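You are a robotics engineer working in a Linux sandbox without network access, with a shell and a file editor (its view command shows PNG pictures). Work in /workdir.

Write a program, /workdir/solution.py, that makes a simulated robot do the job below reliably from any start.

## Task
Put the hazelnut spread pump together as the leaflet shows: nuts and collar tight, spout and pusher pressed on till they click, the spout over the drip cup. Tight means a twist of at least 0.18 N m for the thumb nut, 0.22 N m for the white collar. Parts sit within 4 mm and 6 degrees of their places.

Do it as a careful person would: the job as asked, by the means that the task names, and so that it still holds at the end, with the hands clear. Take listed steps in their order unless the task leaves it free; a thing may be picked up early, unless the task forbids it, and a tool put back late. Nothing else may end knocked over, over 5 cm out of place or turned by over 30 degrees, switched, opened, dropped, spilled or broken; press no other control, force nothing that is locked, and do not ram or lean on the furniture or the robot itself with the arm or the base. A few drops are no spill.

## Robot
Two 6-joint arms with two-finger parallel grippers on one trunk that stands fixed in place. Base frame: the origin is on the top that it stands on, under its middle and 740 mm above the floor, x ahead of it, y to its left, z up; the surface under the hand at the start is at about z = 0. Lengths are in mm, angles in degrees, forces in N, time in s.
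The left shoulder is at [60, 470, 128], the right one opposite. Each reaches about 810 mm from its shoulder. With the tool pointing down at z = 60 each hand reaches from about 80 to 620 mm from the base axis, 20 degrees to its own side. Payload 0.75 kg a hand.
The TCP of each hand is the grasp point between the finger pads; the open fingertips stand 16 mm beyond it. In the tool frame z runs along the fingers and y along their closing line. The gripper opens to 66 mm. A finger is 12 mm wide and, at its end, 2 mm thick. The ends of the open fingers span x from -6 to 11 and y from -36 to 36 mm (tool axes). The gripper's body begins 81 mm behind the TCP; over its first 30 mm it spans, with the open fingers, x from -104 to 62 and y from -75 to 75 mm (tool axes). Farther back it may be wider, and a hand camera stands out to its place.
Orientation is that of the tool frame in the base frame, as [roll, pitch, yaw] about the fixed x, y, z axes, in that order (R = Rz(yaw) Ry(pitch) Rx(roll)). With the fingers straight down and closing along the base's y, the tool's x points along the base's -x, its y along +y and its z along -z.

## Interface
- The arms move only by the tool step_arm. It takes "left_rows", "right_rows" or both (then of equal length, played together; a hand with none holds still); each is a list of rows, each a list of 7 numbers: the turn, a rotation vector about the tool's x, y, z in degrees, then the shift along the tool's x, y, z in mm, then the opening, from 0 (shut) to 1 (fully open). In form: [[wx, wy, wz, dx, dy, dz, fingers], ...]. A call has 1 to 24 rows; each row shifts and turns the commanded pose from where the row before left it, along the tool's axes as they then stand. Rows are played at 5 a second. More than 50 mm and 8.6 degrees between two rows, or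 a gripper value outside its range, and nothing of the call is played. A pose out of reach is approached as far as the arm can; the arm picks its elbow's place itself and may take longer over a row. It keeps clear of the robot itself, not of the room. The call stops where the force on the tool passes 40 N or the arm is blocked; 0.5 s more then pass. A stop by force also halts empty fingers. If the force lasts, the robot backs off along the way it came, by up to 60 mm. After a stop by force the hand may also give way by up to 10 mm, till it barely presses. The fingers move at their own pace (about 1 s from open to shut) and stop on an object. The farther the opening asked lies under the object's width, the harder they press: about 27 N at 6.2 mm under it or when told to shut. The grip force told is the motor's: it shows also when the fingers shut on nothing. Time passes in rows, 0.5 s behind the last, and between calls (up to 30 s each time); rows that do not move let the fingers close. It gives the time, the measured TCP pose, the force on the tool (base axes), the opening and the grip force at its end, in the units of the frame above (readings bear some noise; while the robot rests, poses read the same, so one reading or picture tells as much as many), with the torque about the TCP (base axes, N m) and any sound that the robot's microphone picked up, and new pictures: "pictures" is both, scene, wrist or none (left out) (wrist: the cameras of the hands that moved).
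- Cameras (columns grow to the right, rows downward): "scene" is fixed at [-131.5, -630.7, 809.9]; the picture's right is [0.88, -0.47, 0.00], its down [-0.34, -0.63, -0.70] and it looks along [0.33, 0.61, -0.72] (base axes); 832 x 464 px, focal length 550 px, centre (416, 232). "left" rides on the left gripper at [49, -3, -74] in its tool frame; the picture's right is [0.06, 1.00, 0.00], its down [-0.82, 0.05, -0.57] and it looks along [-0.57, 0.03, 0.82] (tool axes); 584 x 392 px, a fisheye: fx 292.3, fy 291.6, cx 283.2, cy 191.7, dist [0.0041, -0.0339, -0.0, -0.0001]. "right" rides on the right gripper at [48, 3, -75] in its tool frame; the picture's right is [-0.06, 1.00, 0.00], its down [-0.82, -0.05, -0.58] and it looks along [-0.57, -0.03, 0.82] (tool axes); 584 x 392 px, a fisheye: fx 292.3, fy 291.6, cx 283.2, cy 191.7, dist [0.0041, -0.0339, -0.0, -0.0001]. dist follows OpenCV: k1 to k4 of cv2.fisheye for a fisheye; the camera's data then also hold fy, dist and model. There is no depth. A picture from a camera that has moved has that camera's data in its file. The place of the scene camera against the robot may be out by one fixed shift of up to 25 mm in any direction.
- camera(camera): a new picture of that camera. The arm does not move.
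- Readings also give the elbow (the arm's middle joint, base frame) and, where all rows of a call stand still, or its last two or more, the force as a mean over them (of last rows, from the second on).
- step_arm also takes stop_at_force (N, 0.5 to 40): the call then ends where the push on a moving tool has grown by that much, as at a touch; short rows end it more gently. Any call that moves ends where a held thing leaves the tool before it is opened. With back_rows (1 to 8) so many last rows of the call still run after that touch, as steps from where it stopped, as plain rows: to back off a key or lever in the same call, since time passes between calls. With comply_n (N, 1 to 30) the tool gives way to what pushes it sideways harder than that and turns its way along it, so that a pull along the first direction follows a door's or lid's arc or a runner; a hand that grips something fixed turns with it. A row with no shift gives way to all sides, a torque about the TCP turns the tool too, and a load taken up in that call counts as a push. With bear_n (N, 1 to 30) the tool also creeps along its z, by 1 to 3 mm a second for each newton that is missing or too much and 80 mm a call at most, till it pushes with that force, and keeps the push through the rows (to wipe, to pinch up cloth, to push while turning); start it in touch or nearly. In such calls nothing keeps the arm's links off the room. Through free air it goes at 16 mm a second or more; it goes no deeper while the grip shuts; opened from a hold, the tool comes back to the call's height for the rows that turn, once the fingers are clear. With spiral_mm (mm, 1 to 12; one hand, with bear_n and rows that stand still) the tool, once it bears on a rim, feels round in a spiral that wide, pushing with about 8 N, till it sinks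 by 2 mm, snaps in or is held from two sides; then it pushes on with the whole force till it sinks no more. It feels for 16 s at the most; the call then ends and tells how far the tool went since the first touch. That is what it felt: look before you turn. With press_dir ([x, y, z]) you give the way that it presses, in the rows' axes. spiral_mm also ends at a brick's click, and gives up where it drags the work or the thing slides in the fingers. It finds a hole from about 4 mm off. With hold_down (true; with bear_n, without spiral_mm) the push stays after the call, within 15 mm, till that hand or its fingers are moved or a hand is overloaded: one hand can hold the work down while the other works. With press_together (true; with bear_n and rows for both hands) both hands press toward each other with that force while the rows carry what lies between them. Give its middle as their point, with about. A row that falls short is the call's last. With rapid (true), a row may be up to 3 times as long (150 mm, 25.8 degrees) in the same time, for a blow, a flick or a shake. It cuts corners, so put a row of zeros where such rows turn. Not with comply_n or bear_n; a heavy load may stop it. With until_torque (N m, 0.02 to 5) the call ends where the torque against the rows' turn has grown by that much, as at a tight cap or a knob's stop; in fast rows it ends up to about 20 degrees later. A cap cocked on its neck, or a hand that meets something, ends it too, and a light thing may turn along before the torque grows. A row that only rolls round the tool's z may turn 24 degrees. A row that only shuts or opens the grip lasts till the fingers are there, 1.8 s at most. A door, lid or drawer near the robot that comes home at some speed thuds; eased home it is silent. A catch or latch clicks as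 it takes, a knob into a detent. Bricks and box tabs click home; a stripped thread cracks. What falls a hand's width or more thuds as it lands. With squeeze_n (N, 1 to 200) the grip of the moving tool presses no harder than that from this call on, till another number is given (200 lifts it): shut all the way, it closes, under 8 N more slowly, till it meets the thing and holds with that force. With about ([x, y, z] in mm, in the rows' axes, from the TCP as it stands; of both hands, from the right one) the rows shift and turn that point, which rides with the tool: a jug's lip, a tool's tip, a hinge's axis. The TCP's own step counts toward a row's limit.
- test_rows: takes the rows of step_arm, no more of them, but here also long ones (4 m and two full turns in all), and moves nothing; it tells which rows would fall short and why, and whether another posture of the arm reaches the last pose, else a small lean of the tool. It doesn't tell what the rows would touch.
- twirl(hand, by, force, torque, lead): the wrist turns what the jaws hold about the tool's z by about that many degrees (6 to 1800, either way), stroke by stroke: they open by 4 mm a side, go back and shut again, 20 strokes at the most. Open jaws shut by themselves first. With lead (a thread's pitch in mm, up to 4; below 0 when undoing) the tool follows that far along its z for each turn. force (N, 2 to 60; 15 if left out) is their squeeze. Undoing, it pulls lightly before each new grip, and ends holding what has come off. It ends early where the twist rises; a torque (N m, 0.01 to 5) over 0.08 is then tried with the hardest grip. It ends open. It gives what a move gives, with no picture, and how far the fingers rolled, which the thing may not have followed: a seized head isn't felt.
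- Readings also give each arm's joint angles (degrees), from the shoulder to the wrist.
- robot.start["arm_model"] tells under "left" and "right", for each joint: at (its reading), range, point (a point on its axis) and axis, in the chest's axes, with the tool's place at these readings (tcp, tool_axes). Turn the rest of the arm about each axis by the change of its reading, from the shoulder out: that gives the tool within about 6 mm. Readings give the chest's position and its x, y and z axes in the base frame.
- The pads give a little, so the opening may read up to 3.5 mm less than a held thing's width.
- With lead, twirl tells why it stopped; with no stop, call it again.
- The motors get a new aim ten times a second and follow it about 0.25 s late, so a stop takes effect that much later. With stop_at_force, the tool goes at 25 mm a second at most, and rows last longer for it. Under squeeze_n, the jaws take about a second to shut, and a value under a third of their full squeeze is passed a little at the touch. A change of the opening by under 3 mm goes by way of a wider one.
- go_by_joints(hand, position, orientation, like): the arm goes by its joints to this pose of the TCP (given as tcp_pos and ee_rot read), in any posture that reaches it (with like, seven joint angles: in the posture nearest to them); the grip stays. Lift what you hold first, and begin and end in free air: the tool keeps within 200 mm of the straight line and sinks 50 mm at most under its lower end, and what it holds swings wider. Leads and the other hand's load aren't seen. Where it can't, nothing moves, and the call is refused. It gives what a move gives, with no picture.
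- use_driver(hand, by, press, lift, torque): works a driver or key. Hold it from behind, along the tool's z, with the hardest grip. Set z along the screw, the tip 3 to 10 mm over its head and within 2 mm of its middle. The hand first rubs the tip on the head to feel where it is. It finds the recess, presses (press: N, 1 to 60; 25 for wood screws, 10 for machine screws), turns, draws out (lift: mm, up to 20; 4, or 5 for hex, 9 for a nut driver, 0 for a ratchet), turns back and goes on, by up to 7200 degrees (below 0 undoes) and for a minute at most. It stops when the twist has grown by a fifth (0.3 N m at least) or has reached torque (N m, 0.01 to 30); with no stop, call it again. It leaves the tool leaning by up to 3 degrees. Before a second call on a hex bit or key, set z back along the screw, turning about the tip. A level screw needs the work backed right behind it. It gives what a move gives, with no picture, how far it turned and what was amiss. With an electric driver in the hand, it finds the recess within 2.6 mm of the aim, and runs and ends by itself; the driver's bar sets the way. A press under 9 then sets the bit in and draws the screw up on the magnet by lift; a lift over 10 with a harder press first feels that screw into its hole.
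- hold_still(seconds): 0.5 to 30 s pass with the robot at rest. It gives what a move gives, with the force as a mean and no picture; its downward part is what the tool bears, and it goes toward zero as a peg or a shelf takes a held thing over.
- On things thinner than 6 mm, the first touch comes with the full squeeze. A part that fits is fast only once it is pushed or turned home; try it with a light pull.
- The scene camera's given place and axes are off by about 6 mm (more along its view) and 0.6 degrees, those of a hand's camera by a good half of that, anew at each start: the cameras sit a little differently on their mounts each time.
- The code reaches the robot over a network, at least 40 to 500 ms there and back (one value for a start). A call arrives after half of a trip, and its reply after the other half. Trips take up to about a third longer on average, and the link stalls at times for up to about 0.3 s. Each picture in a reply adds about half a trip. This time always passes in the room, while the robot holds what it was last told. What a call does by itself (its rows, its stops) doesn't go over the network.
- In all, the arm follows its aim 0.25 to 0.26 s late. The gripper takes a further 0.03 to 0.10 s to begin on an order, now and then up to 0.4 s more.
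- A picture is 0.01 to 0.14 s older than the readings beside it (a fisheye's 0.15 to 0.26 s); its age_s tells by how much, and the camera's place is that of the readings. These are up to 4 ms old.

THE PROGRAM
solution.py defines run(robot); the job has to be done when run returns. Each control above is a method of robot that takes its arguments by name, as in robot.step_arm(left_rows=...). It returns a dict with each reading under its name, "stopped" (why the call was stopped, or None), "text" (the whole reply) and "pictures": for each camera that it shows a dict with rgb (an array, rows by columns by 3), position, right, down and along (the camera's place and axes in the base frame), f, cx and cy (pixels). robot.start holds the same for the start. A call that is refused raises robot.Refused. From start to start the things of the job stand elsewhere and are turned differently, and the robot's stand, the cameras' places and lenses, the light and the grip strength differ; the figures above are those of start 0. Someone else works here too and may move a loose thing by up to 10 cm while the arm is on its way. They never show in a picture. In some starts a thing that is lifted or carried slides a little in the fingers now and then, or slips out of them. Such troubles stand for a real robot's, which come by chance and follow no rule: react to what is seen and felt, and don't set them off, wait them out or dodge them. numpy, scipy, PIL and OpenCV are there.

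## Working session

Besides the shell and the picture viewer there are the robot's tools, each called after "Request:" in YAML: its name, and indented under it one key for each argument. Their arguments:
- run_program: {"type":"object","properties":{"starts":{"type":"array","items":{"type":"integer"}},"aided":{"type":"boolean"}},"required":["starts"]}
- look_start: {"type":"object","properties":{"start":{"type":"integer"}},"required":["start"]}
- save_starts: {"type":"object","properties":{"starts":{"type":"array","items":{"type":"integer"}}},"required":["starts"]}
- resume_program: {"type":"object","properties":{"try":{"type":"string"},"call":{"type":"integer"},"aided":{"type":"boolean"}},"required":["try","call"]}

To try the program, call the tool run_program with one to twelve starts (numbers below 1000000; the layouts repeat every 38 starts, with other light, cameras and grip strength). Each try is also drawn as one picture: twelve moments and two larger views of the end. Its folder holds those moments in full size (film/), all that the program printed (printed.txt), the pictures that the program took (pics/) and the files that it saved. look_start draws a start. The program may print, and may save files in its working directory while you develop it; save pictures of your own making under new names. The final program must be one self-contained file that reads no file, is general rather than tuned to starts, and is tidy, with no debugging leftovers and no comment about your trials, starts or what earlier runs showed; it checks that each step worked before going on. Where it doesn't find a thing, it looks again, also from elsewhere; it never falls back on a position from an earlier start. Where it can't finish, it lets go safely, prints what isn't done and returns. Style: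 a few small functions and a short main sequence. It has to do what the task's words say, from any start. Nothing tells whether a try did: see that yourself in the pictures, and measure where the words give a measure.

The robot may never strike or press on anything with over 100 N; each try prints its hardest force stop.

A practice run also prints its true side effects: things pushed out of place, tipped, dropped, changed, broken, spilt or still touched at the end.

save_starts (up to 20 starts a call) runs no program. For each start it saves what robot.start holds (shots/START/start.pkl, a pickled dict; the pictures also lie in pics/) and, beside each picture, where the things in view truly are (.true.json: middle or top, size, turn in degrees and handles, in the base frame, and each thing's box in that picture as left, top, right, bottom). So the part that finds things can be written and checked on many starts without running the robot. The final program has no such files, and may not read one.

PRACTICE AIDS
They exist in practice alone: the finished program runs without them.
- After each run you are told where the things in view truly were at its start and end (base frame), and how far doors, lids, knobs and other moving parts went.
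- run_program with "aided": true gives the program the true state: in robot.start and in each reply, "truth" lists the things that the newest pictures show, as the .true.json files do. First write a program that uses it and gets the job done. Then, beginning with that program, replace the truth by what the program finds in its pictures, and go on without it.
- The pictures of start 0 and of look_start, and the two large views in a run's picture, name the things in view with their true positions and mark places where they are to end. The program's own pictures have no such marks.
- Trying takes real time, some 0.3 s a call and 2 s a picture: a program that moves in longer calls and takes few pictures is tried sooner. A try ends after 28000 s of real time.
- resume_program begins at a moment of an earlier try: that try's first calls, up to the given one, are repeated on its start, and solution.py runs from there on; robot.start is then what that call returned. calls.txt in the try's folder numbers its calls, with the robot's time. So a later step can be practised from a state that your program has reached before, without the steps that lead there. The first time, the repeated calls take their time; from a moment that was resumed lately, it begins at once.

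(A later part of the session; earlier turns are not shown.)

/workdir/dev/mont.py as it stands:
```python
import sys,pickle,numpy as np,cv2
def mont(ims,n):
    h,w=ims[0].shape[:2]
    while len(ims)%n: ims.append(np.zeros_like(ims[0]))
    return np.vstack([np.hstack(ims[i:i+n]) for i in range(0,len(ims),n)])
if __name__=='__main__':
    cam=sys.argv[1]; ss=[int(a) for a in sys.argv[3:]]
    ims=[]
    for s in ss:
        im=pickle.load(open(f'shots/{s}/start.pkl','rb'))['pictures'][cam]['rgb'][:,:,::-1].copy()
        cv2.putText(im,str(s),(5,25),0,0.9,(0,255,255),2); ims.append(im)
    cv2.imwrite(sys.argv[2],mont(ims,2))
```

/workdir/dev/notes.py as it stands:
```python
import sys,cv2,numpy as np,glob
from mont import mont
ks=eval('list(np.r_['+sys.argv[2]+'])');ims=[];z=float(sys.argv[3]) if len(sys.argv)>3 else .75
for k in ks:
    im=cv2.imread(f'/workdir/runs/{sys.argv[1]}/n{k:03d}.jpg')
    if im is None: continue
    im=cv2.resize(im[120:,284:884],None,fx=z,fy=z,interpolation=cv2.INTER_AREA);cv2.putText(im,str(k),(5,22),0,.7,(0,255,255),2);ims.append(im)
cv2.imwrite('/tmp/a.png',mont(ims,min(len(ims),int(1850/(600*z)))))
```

```bash
cd /workdir; grep -v 'spread' runs/018_start0/printed.txt | sed -n 1,75p | cut -c1-210; cd dev; python3 notes.py 018_start0 3,4,7,11,12,15,19,23
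```

```text
[4] == drip cup 1.84 left (array([ 23.4,  -0.3, 134.5,   5.5,  41.9, -44.4]), np.float64(287.74722052892986)) (array([ 64.8,  30. ,  86. ,   1.3,  58.7, -23.9]), np.float64(481.189356685116)) lean 8.0 0.5
[4] go_above left 1 54.0
[7] <1> look None 0.46 [ 0.1  0.2 -0. ] | mine-true [ 4.9 -2.4 -0. ] tilt 0.0/0
[9] <2> look 45 0.41 [ 1.3 -2.6 -0. ] | mine-true [ 6.2 -5.  -0. ] tilt 0.0/0
[13] settled 4 [ 0.4 -0.4 -0.2]
[16] settled 3 [ 0.3 -1.1  1.2]
[17] <3> look 0 0.31 [-0.8 -0.3  0. ] | mine-true [ 5.4 -5.3 -0. ] tilt 0.0/0
[19] gap 2.1 [-0.9  0.4 -0.7]
[21] <4> load 0.51 [-0.2 -0.2  0.  -0.1 -0.7  3.2] | mine-true [ 5.8 -5.6 -2.5] tilt 1.5/4
[21] go_above left 1 49.47
[24] <5> over None [0.6 0.7] load [-1.6  1.1 -0.8 -1.  -0.9  1.2] pump [0.1 0.  0.3 0.5 0.4 0.5] | rel: mine [  -0.9 -106.3  166.9] tilt 2.5 true [  -2.2 -106.1  168. ] tilt 4 yaw 178.0 z [157.0, 179.0]
[26] <6> over 25 [0.6 0.6] load [ 0.  -0.2 -0.4  0.4  0.1 -1.1] pump [-0.2 -0.2  0.1 -0.3 -0.1 -0.1] | rel: mine [   1.7 -102.7   48.3] tilt 0.2 true [  -0.8 -102.3   50. ] tilt 2 yaw 179.0 z [40.0, 61.0]
[30] settled 4 [-0.3  0.4  0.2]
[31] <7> over 0 [0.6 0.7] load [ 0.  -1.6  0.   0.5 -0.   1.4] pump [0.  0.1 0.1 0.1 0.1 0. ] | rel: mine [  -0.2 -102.4   29.6] tilt 1.5 true [  -2.8 -102.1   30. ] tilt 2 yaw -180.0 z [20.0, 41.0]
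[36] settled 5 [ 0.6 -0.2  0. ]
[36]   lower 4.6 0.0 [ 0.6 -0.2] [-2.6, 7.8, -0.3] 1.8
[37]   lower 3.0 1.5 [-1.3 -0.7] [-1.4, 4.9, 0.9] 1.8
[38]   lower 2.1 3.6 [-0.9 -1. ] [0.8, -1.2, 3.3] 1.8
[39]   lower -0.1 4.4 [-0.6 -1.7] [0.2, -0.6, 3.4] 1.8
[42] <8> left | rel: mine [   1.6 -102.8   16. ] tilt 0.3 true [  -0.8 -102.3   16. ] tilt 0 yaw -180.0 z [7.0, 25.0]
saved cup.pkl at call 42
[42] == liner 1.57 left (array([ 43.1,   9.8, 105.3,   0.7,  59.4, -20.4]), np.float64(412.8379194377959)) (array([ 54.6,  30.5,  70.3,   3.9,  75.7, -48.3]), np.float64(527.1022883774139)) lean 8.0 0.43
[42] go_above left 1 61.69
[45] <9> look None 0.55 [-0.2  0.3  0. ] | mine-true [ 3.7 -4.7 -0.5] tilt 0.0/0
[47] <10> look 45 0.55 [0.1 0.3 0. ] | mine-true [ 3.8 -4.4 -0.5] tilt 0.0/0
[50] settled 3 [ 0.2 -0.3  1. ]
[54] settled 4 [-0.5 -0.8  0.2]
[55] <11> look 0 0.56 [-0.1 -0.2  0. ] | mine-true [ 3.7 -4.7 -0.5] tilt 0.0/0
[57] gap 2.9 [-0.5 -0.5  0.4]
[59] <12> load 0.48 [-0.4 -0.1  0.3 -3.4  0.5  1.5] | mine-true [ 4.9 -4.1 -2.6] tilt 2.1/2
[59] go_above left 1 38.91
[62] <13> over None [0.5 0.5] load [-0.2  0.2 -0.1 -0.1 -0.3  0.5] pump [-0.   0.  -0.1  0.2 -0.2  0.1] | rel: mine [ -1.1  -2.1 201.7] tilt 1.1 true [ -2.4  -2.6 203. ] tilt 1 yaw 142.0 z [156.0, 251.0]
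[64] <14> over 25 [0.5 0.8] load [-0.1  0.  -0.  -0.1 -0.   0.4] pump [ 0.2  0.2 -0.6  0.4 -0.5 -0.5] | rel: mine [ -1.3  -3.4 138.4] tilt 2.7 true [ -1.6  -4.7 140. ] tilt 2 yaw 142.0 z [91.0, 188.0]
[71] settled 7 [ 0.3  0.8 -0.2]
[72] <15> over 0 [0.5 0.5] load [-0.   0.1 -0.1 -0.  -0.1  0. ] pump [-0.   0.  -0.   0.  -0.7 -0.1] | rel: mine [ -1.3   0.7 138.9] tilt 0.2 true [ -1.2  -0.7 140. ] tilt 2 yaw 141.0 z [92.0, 189.0]
[86] settled 13 [ 1.1 -1.5  4.1]
[86]   lower 73.9 0.0 [ 0.9 -0.9] [1.5, -2.9, 3.0] 2.9
[87]   lower 68.6 -2.2 [0.4 0.2] [1.5, -3.1, 2.5] 2.9
[88]   lower 66.0 -1.8 [0.8 0.1] [1.5, -3.6, 3.4] 2.9
[89]   lower 61.9 -2.9 [0.2 0.6] [2.5, -4.5, 4.1] 2.9
[90]   lower 58.6 -3.2 [0.4 0.4] [-3.6, 3.1, -0.8] 2.9
[91]   lower 50.7 0.9 [0.6 0.2] [1.2, -2.6, 3.0] 2.9
[92]   lower 37.2 -0.6 [ 1.1 -0.4] [1.4, -2.1, 3.2] 2.9
[93]   lower 25.4 -0.4 [1.3 0.1] [2.0, -2.7, 2.3] 2.9
[94]   lower 13.7 -0.2 [ 1.4 -0.4] [1.2, -1.2, 3.7] 2.9
[95]   lower 2.7 -0.4 [ 1.5 -0.4] [1.0, -2.2, 3.7] 2.9
[96]   lower -0.3 -0.4 [ 1.4 -0.5] [2.0, -2.0, 8.0] 2.9
[97]   lower -0.2 2.6 [ 1.7 -0.9] [0.1, 0.1, 10.6] 2.9
[98]   lower -0.2 5.6 [ 1.9 -1.2] [4.2, -5.6, 15.6] 2.9
[101] <16> left | rel: mine [ 1.   1.8 59.9] tilt 0.3 true [ 0.9  0.1 60. ] tilt 0 yaw 141.0 z [13.0, 106.0]
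saved liner.pkl at call 101
[101] == cover 1.28 left (array([ 76.4,   1.7, 132. ,  11.4,  34.8, -39.6]), np.float64(299.0889240656678)) (array([ 56.3,  31.2,  64.2, -10.6,  73.3,  30.8]), np.float64(542.1481526955022)) lean 16.0 0.37
[101] go_above left 1 54.0
[104] <17> look None 0.56 [-0.8 -0.6 -0. ] | mine-true [ 2.7 -2.2 -0. ] tilt 0.0/0
[106] <18> look 45 0.45 [-0.4 -0.  -0. ] | mine-true [ 2.4 -2.2 -0. ] tilt 0.0/0
[109] settled 3 [-0.1  0.2  0.5]
[113] settled 4 [-0.4 -1.   0.6]
[114] <19> look 0 0.41 [ 0.3 -0.3 -0. ] | mine-true [ 2.7 -2.5 -0. ] tilt 0.0/0
[116] gap 43.4 [-0.2  0.2  0.5]
[118] <20> load 0.48 [-1.2 -0.9  0.6 -0.2  0.1  2.1] | mine-true [ 2.3 -3.9 -1.6] tilt 1.2/2
[118] go_above left 1 37.74
[121] <21> over None [0.5 0.7] load [ 0.4  0.7 -1.1  0.1  0.9 -2.2] pump [-0.1  0.1  0.1  0.9 -1.5 -0.1] | rel: mine [ -8.5  -3.8 178.9] tilt 0.9 true [ -7.5  -3.  180. ] tilt 1 yaw 178.0 z [167.0, 193.0]
[123] <22> over 25 [0.5 0.7] load [0.1 0.  0.  0.  0.1 0.1] pump [ 0.   0.   0.  -0.2  0.1  0.2] | rel: mine [ -9.6   0.1 177.4] tilt 1.2 true [ -9.2   0.2 179. ] tilt 1 yaw -180.0 z [165.0, 193.0]
[127] settled 4 [0.9 0.3 1. ]
[128] <23> over 0 [0.5 0.7] load [-0.1 -0.1 -0.   0.  -0.   0. ] pump [-0.  -0.   0.1  0.4 -0.5 -0.1] | rel: mine [  0.2   0.4 150.1] tilt 0.1 true [  1.    1.1 152. ] tilt 0 yaw 179.0 z [139.0, 164.0]
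[134] settled 6 [ 0.7 -0.2 -2.5]
[134]   lower 20.0 0.0 [ 0.7 -0.2] [-0.1, -1.8, -1.9] 43.4
[135]   lower 19.0 2.0 [ 1.3 -1. ] [4.7, -8.9, 4.1] 43.4
[136]   lower 18.7 4.7 [ 1.7 -1.2] [6.5, -10.7, 7.7] 43.4
[137]   lower 18.6 7.6 [ 1.9 -1.5] [6.0, -9.8, 10.2] 43.4
[138]   lower 18.6 10.6 [ 2.4 -1.9] [5.4, -9.4, 10.9] 43.4
[141] <24> left | rel: mine [  1.9   2.  137.6] tilt 1.1 true [  1.4   5.1 129. ] tilt 11 yaw 177.0 z [99.0, 159.0]
saved cover.pkl at call 141
Traceback (most recent call last):
```

View /tmp/a.png

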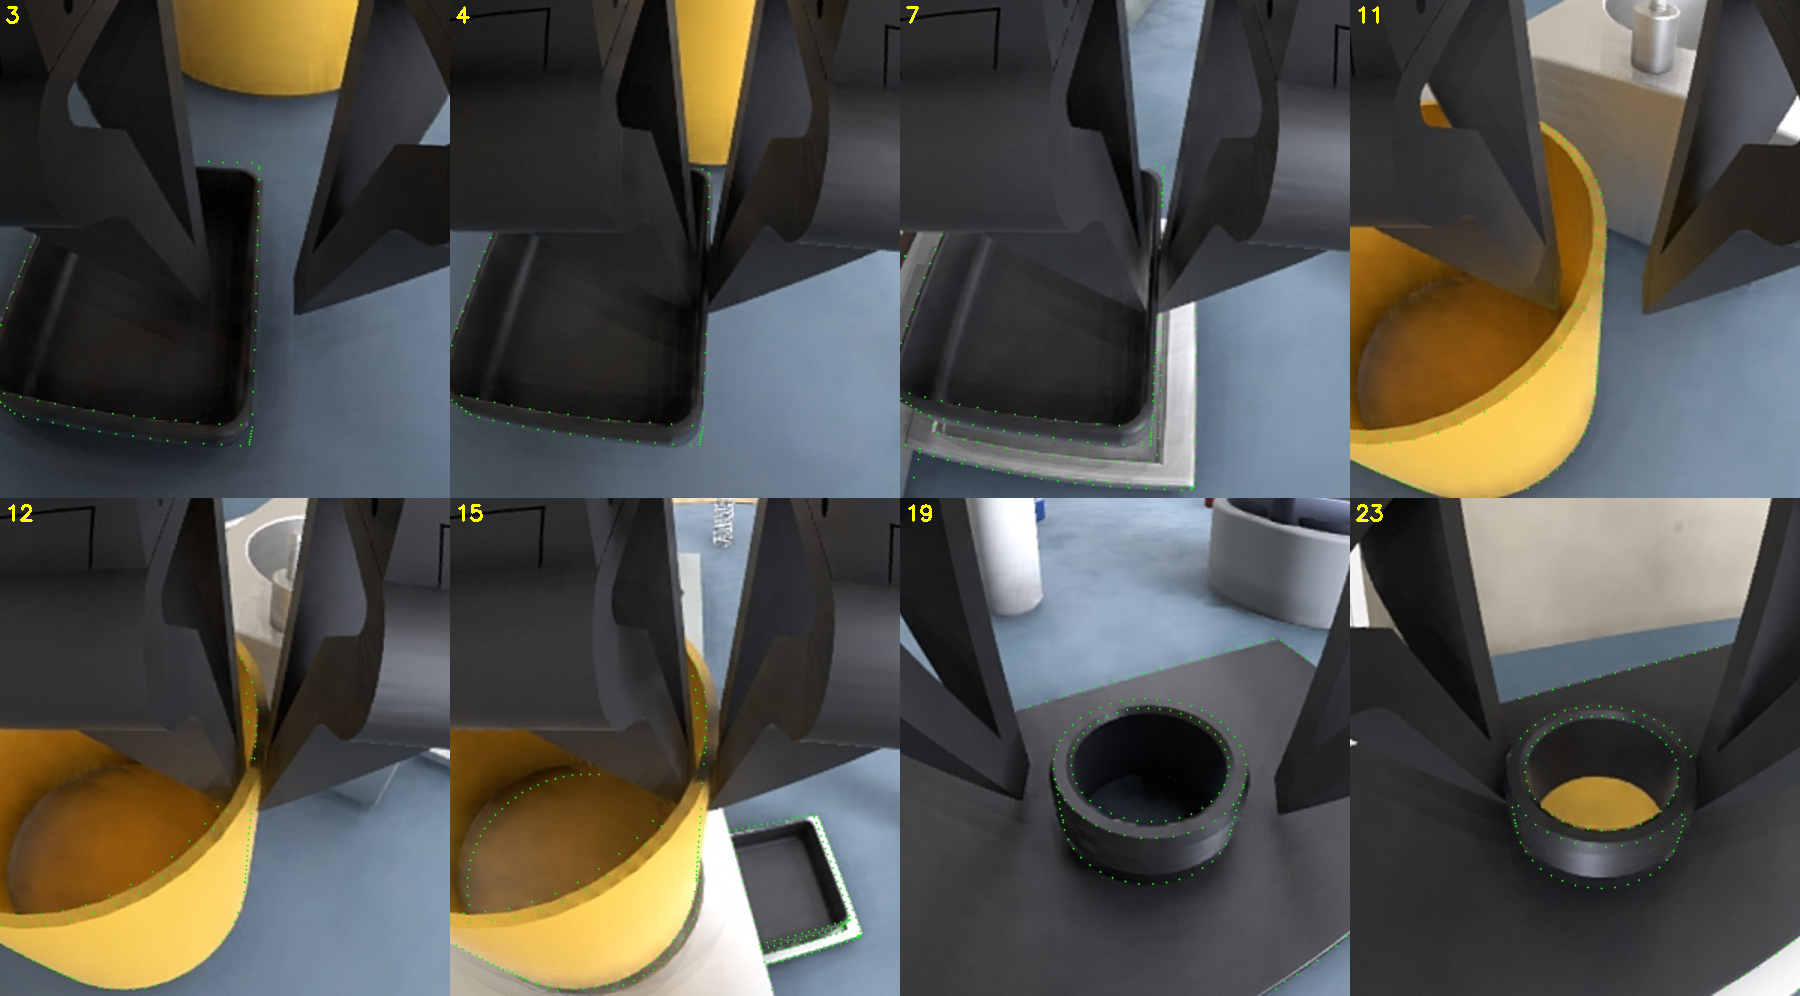

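```bash
cd /workdir; ls; wc -l src/*.py dev/*.py; cat src/a_geometry.py src/b_things.py
```

```text
dev
pics
runs
shots
solution.py
src
start0
   122 src/a_geometry.py
   147 src/b_things.py
   187 src/c_camera.py
   162 src/d_finding.py
   118 src/e_hand.py
   105 src/f_planning.py
    73 src/g_looking.py
    68 src/h_handling.py
    41 dev/boxfit.py
    49 dev/bundle0.py
    15 dev/common.py
    18 dev/cover.py
    18 dev/cover2.py
    12 dev/drift.py
    37 dev/env.py
    34 dev/errfit.py
    21 dev/errfit2.py
    52 dev/fing.py
    19 dev/fit1.py
    54 dev/harness.py
    94 dev/lab.py
    16 dev/layouts.py
   118 dev/mech.py
    12 dev/mont.py
     8 dev/notes.py
     6 dev/plot.py
    12 dev/sheet.py
    10 dev/show1.py
     9 dev/t_cal.py
    22 dev/t_col.py
    14 dev/t_find.py
    11 dev/t_fit.py
     8 dev/t_leaf.py
     7 dev/t_o2.py
    21 dev/t_ortho.py
     5 dev/t_prof.py
     4 dev/t_show.py
     7 dev/truth.py
   155 dev/vis0.py
  1891 total
"""Puts the hazelnut spread pump together as its leaflet shows.

The hand cameras survey the table and calibrate the arms. Then each part is
found, gripped, measured in the fingers, brought to its place and checked there.
Lengths are in mm, angles in degrees; a pose is a 4 x 4 matrix.
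"""
import collections
import functools
import itertools

import cv2
import numpy as np
from numpy.linalg import inv, norm
from scipy.optimize import least_squares
from scipy.spatial.transform import Rotation


class Trouble(Exception):
    """A step did not work out."""


# ---------------------------------------------------------------- poses and arms

SIDES = {"left": 1, "right": -1}
UPPER_ARM, FOREARM, WRIST, CRANK = 305.94, 300.0, 199.7, 11.31
JOINT_RANGE = np.array([(-175, 175), (-104, 70), (2, 178), (-175, 175), (-105, 126), (-175, 175)])


def shift(x=0.0, y=0.0, z=0.0):
    pose = np.tile(np.eye(4), np.broadcast(x, y, z).shape + (1, 1))
    pose[..., 0, 3], pose[..., 1, 3], pose[..., 2, 3] = x, y, z
    return pose


def turn(axis, angle):
    i, j = {"x": (1, 2), "y": (2, 0), "z": (0, 1)}[axis]
    pose, angle = np.tile(np.eye(4), np.shape(angle) + (1, 1)), np.radians(angle)
    pose[..., i, i] = pose[..., j, j] = np.cos(angle)
    pose[..., j, i], pose[..., i, j] = np.sin(angle), -np.sin(angle)
    return pose


def as_pose(steps):
    """Rotation vector and shift (six numbers) to a pose."""
    steps = np.array(steps, float)
    pose = shift(*steps[..., 3:].T)
    pose[..., :3, :3] = Rotation.from_rotvec(steps[..., :3], degrees=True).as_matrix()
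    return pose


def as_steps(pose):
    return np.concatenate([Rotation.from_matrix(pose[..., :3, :3]).as_rotvec(degrees=True), pose[..., :3, 3]], -1)


def carry(pose, points):
    return np.asarray(points, float) @ np.swapaxes(pose[..., :3, :3], -1, -2) + (
        pose[:3, 3] if pose.ndim == 2 else pose[..., None, :3, 3])


def unit(vectors):
    return vectors / (norm(vectors, axis=-1, keepdims=True) + 1e-12)


def grid(*axes):
    return [a.ravel() for a in np.meshgrid(*axes, indexing="ij")]


def links(side, joints):
    """Poses of the elbow, the wrist and the tool."""
    q = np.moveaxis(np.asarray(joints, float), -1, 0)
    elbow = shift(60, 470 * side, 128) @ turn("z", -side * q[0]) @ turn("y", q[1]) @ shift(60, 0, 300)
    wrist = elbow @ turn("y", q[2]) @ turn("z", -side * q[3]) @ shift(z=FOREARM) @ turn("y", q[4])
    return elbow, wrist, wrist @ turn("z", -side * q[5]) @ shift(z=WRIST)


def joints_for(side, tool):
    """Joint angles (elbow up) for tool poses, and the wrist's distance from the shoulder."""
    x, y, z = np.moveaxis(tool[..., :3, 3] - WRIST * tool[..., :3, 2] - (60, 470 * side, 128), -1, 0)
    reach = np.sqrt(x * x + y * y + z * z)
    d = np.clip(reach, 20, UPPER_ARM + FOREARM - 0.5)
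    heading = np.degrees(np.arctan2(y, x))
    lean = np.degrees(np.arctan2(np.hypot(x, y), z) - np.arccos((UPPER_ARM**2 + d * d - FOREARM**2) / (2 * UPPER_ARM * d)))
    bend = 180 - np.degrees(np.arccos((UPPER_ARM**2 + FOREARM**2 - d * d) / (2 * UPPER_ARM * FOREARM)))
    rest = turn("y", -lean - bend) @ turn("z", -heading) @ tool
    wrist = np.degrees([-side * np.arctan2(rest[..., 1, 2], rest[..., 0, 2]), np.arccos(np.clip(rest[..., 2, 2], -1, 1)),
                        -side * np.arctan2(rest[..., 2, 1], -rest[..., 2, 0])])
    return np.stack([-side * heading, lean - CRANK, bend + CRANK, *wrist], -1), reach


class Arm:
    """An arm's kinematics, with the errors of its readings as far as they are known."""

    def __init__(self, name, reply):
        self.name, self.side, self.reply = name, SIDES[name], reply
        self.shoulder = np.array([60.0, 470 * self.side, 128])
        self.errors = np.zeros(12)  # six joint offsets, the base's shift, the camera's turn
        picture = reply["pictures"][name]
        camera = shift(*picture["position"])
        camera[:3, :3] = Rotation.from_matrix(np.array([picture[k] for k in ("right", "down", "along")]).T).as_matrix()
        self.sighted = inv(self.reading()) @ camera

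    def reading(self):
        pose = shift(*self.reply[self.name + "_tcp_pos"])
        pose[:3, :3] = Rotation.from_euler("xyz", self.reply[self.name + "_ee_rot"], degrees=True).as_matrix()
        return pose

    def joints(self):
        return joints_for(self.side, self.reading())[0]

    def gap(self):
        return self.reply[self.name + "_finger_gap"]

    def tool(self, joints=None):
        joints = self.joints() if joints is None else joints
        return shift(*self.errors[6:9]) @ links(self.side, joints + self.errors[:6])[2]

    def solve(self, tool):
        joints, reach = joints_for(self.side, shift(*-self.errors[6:9]) @ tool)
        return joints - self.errors[:6], reach

    def mount(self):
        return shift(z=8) @ as_pose([*self.errors[9:], 0, 0, -8]) @ self.sighted
# ---------------------------------------------------------------- things

def stretch(start, end, count):
    """Points along a line, each with the step that it stands for."""
    step = (np.array(end, float) - start) / count
    return np.hstack([start + np.outer(np.arange(count) + 0.5, step), np.tile(step, (count, 1))])


def rim(size, height):
    """Points and steps around a circle (size is its radius) or a rectangle (its half widths)."""
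    if np.isscalar(size):
        count = int(24 + size)
        angle = np.arange(count) * 2 * np.pi / count
        x, y, step = size * np.cos(angle), size * np.sin(angle), 2 * np.pi / count
        return np.c_[x, y, 0 * x + height, -y * step, x * step, 0 * x]
    corners = np.array([(1, 1, 1), (-1, 1, 1), (-1, -1, 1), (1, -1, 1)]) * (*size, height)
    return np.vstack([stretch(corners[i - 1], corners[i], int(8 + size[1 - i % 2] / 4)) for i in range(4)])


class Solid:
    """A cylinder, a box or (without height) a ball, along the z of its place, with or without a bore."""

    def __init__(self, colour, size, low, high, bore=0, place=np.eye(4)):
        self.colour, self.size, self.low, self.high, self.bore, self.place = colour, size, low, high, bore, place
        self.round, self.ball = np.isscalar(size), low == high
        self.rims = [rim(size, low), rim(size, high)] + ([rim(bore, high)] if bore else [])

    def edges(self, eye):
        """Points and steps along the edges and, as seen from the eye, the outline."""
        if self.ball:
            to_eye = eye - (0, 0, self.low)
            share = min(self.size**2 / (to_eye @ to_eye), 0.9)
            facing = turn("z", np.degrees(np.arctan2(eye[1], eye[0]))) @ turn("y", np.degrees(np.arccos(unit(to_eye)[2])))
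            outline = rim(self.size * np.sqrt(1 - share), share * norm(to_eye))
            return np.hstack([carry(shift(z=self.low) @ facing, outline[:, :3]), outline[:, 3:] @ facing[:3, :3].T])
        if self.round:
            angles = np.arctan2(eye[1], eye[0]) + np.arccos(min(1, self.size / (np.hypot(*eye[:2]) + 1e-9))) * np.array([1, -1])
            feet = self.size * np.c_[np.cos(angles), np.sin(angles)]
        else:
            feet = np.array([(1, 1), (-1, 1), (-1, -1), (1, -1)]) * self.size
        count = int(4 + (self.high - self.low) / 5)
        return np.vstack(self.rims + [stretch((*foot, self.low), (*foot, self.high), count) for foot in feet])

    def hides(self, eye, points):
        """Which points it hides from the eye."""
        way = points - eye + 1e-9

        def between(axis, low, high):
            a, b = (low - eye[axis]) / way[:, axis], (high - eye[axis]) / way[:, axis]
            return np.minimum(a, b), np.maximum(a, b)

        def within(size, margin):
            if np.isscalar(size):
                a, b = (way[:, :2] ** 2).sum(1), way[:, :2] @ eye[:2]
                root = np.sqrt(np.maximum(b * b - a * (eye[:2] @ eye[:2] - (size + margin) ** 2), 0))
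                return (-b - root) / a, (-b + root) / a
            (a, b), (c, d) = (between(i, -size[i] - margin, size[i] + margin) for i in (0, 1))
            return np.maximum(a, c), np.minimum(b, d)

        core = 0.65 * self.size if self.ball else -0.1
        (a, b), (c, d) = within(core if self.ball else self.size, -0.1), between(2, self.low - core, self.high + core)
        enters, leaves = np.maximum(np.maximum(a, c), 0), np.minimum(np.minimum(b, d), 1 - 0.3 / norm(way, axis=1))
        a, b = within(self.bore, 0.1) if self.bore else (1, 0)
        return (leaves > enters + 1e-6) & ~((a <= enters) & (b >= leaves))

    def distance(self, points):
        """How far points lie outside of it (negative inside), its bore counting as filled."""
        x, y, z = np.moveaxis(points, -1, 0)
        if self.ball:
            return np.sqrt(x * x + y * y + (z - self.low) ** 2) - self.size
        outside = [np.hypot(x, y) - self.size] if self.round else [abs(x) - self.size[0], abs(y) - self.size[1]]
        outside.append(np.maximum(self.low - z, z - self.high))
        return np.sqrt(sum(np.maximum(o, 0) ** 2 for o in outside)) + np.minimum(np.max(outside, 0), 0)


STUDS = [shift(x=72), shift(x=-72)]
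SHAPES = {
    "housing": [Solid("light", (88, 66), 0, 82.5, 50.5), Solid("light", (42, 38), 0, 9, (36.5, 29), shift(y=-102)),
                Solid("light", (60, 0.1), 37, 73, 0, shift(y=-66))]
    + [Solid("light", *size, 0, stud) for stud in STUDS for size in ((8, 82.5, 105), (2.8, 105, 127))],
    "drip cup": [Solid("dark", (34.5, 27), 0, 18)],
    "liner": [Solid("yellow", 48.75, 0, 93, 46.9)],
    "cover": [Solid("dark", (88, 52), 0, 6), Solid("dark", 20.7, 6, 24, 16.9)]
    + [Solid("dark", 3.6, 5.8, 6.01, 0, stud) for stud in STUDS],
    "thumb nut": [Solid("yellow", 13.7, 0, 16, 3.3)],
    "barrel": [Solid("light", 16, 0, 108), Solid("light", 20.9, 108, 122, 13.6)],
    "ball": [Solid("light", 7.8, 8, 8)],
    "spring": [Solid("light", 12, 0, 70, 10)],
    "piston": [Solid("blue", 12.2, 0, 17), Solid("light", 5.8, 17, 92)],
    "collar": [Solid("light", 27.2, 0, 28, 6.5)],
    "portion ring": [Solid("red", 11.9, 0, 16, 6.3)],
    "spout": [Solid("light", 13.4, 0, 25.5), Solid("light", 4.9, 25.5, 37), Solid("light", 5, 13.4, 108, 0, shift(z=16) @ turn("x", 90))],
    "pusher": [Solid("brown", 19.9, 4, 17), Solid("brown", 8, 0, 4)],
    "block": [Solid("light", (120, 30), 0, 28)]
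    + [Solid("dark", size, 27.8, 28.01, 0, shift(x)) for x, size in ((-90, 17), (-25, 13), (35, 13))],
    "leaflet": [Solid("light", (210, 1.5), 0, 305, 0, shift(y=-95) @ turn("x", -30)), Solid("light", (210, 96), 0, 3.5)],
    "stand": [Solid("dark", 52, 0, 110), Solid("dark", 24, 0, 520, 0, shift(z=107) @ turn("y", -18.5))]
    + [Solid("dark", *size, 0, shift(60, y)) for y in (470, -470) for size in ((105, 0, 25), (65, 25, 190))],
}


class Thing:
    """Something that stands on the table, sits on another thing or is held in a hand."""

    def __init__(self, name, pose=None):
        self.name, self.solids, self.base, self.place = name, SHAPES[name], None, pose
        self.hull = np.vstack([carry(s.place, s.edges(np.array([1e4, 0, 0]))[:, :3]) for s in self.solids])
        self.middle = (self.hull.min(0) + self.hull.max(0)) / 2
        self.radius = norm(self.hull - self.middle, axis=1).max()
        self.round = all(s.round and np.allclose(s.place, np.eye(4)) for s in self.solids)

    @property
    def pose(self):
        return self.place if self.base is None else self.base.pose @ self.place

    def put(self, pose, base=None):
        self.base, self.place = base, pose if base is None else inv(base.pose) @ pose

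    def centre(self):
        return carry(self.pose, self.middle)

    def resting(self, tilt):
        """Its pose when it rests on the table at that tilt, its middle over the origin."""
        pose = turn("x", tilt) @ shift(*-self.middle)
        return shift(z=-carry(pose, self.hull)[:, 2].min()) @ pose

    def rides_on(self, other):
        return self is other or self.base is other

    def edges(self, eye):
        found = []
        for solid in self.solids:
            pose = self.pose @ solid.place
            edges = solid.edges(carry(inv(pose), eye))
            found.append(np.hstack([carry(pose, edges[:, :3]), edges[:, 3:] @ pose[:3, :3].T]))
        return np.vstack(found)

    def hides(self, eye, points):
        to_centre, hidden = self.centre() - eye, np.zeros(len(points), bool)
        near = norm(np.cross(unit(points - eye), to_centre), axis=1) < self.radius
        for solid in self.solids if near.any() else ():
            back = inv(self.pose @ solid.place)
            hidden[near] |= solid.hides(carry(back, eye), carry(back, points[near]))
        return hidden

    def distance(self, points):
        return np.min([s.distance(carry(inv(self.pose @ s.place), points)) for s in self.solids], 0)
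```

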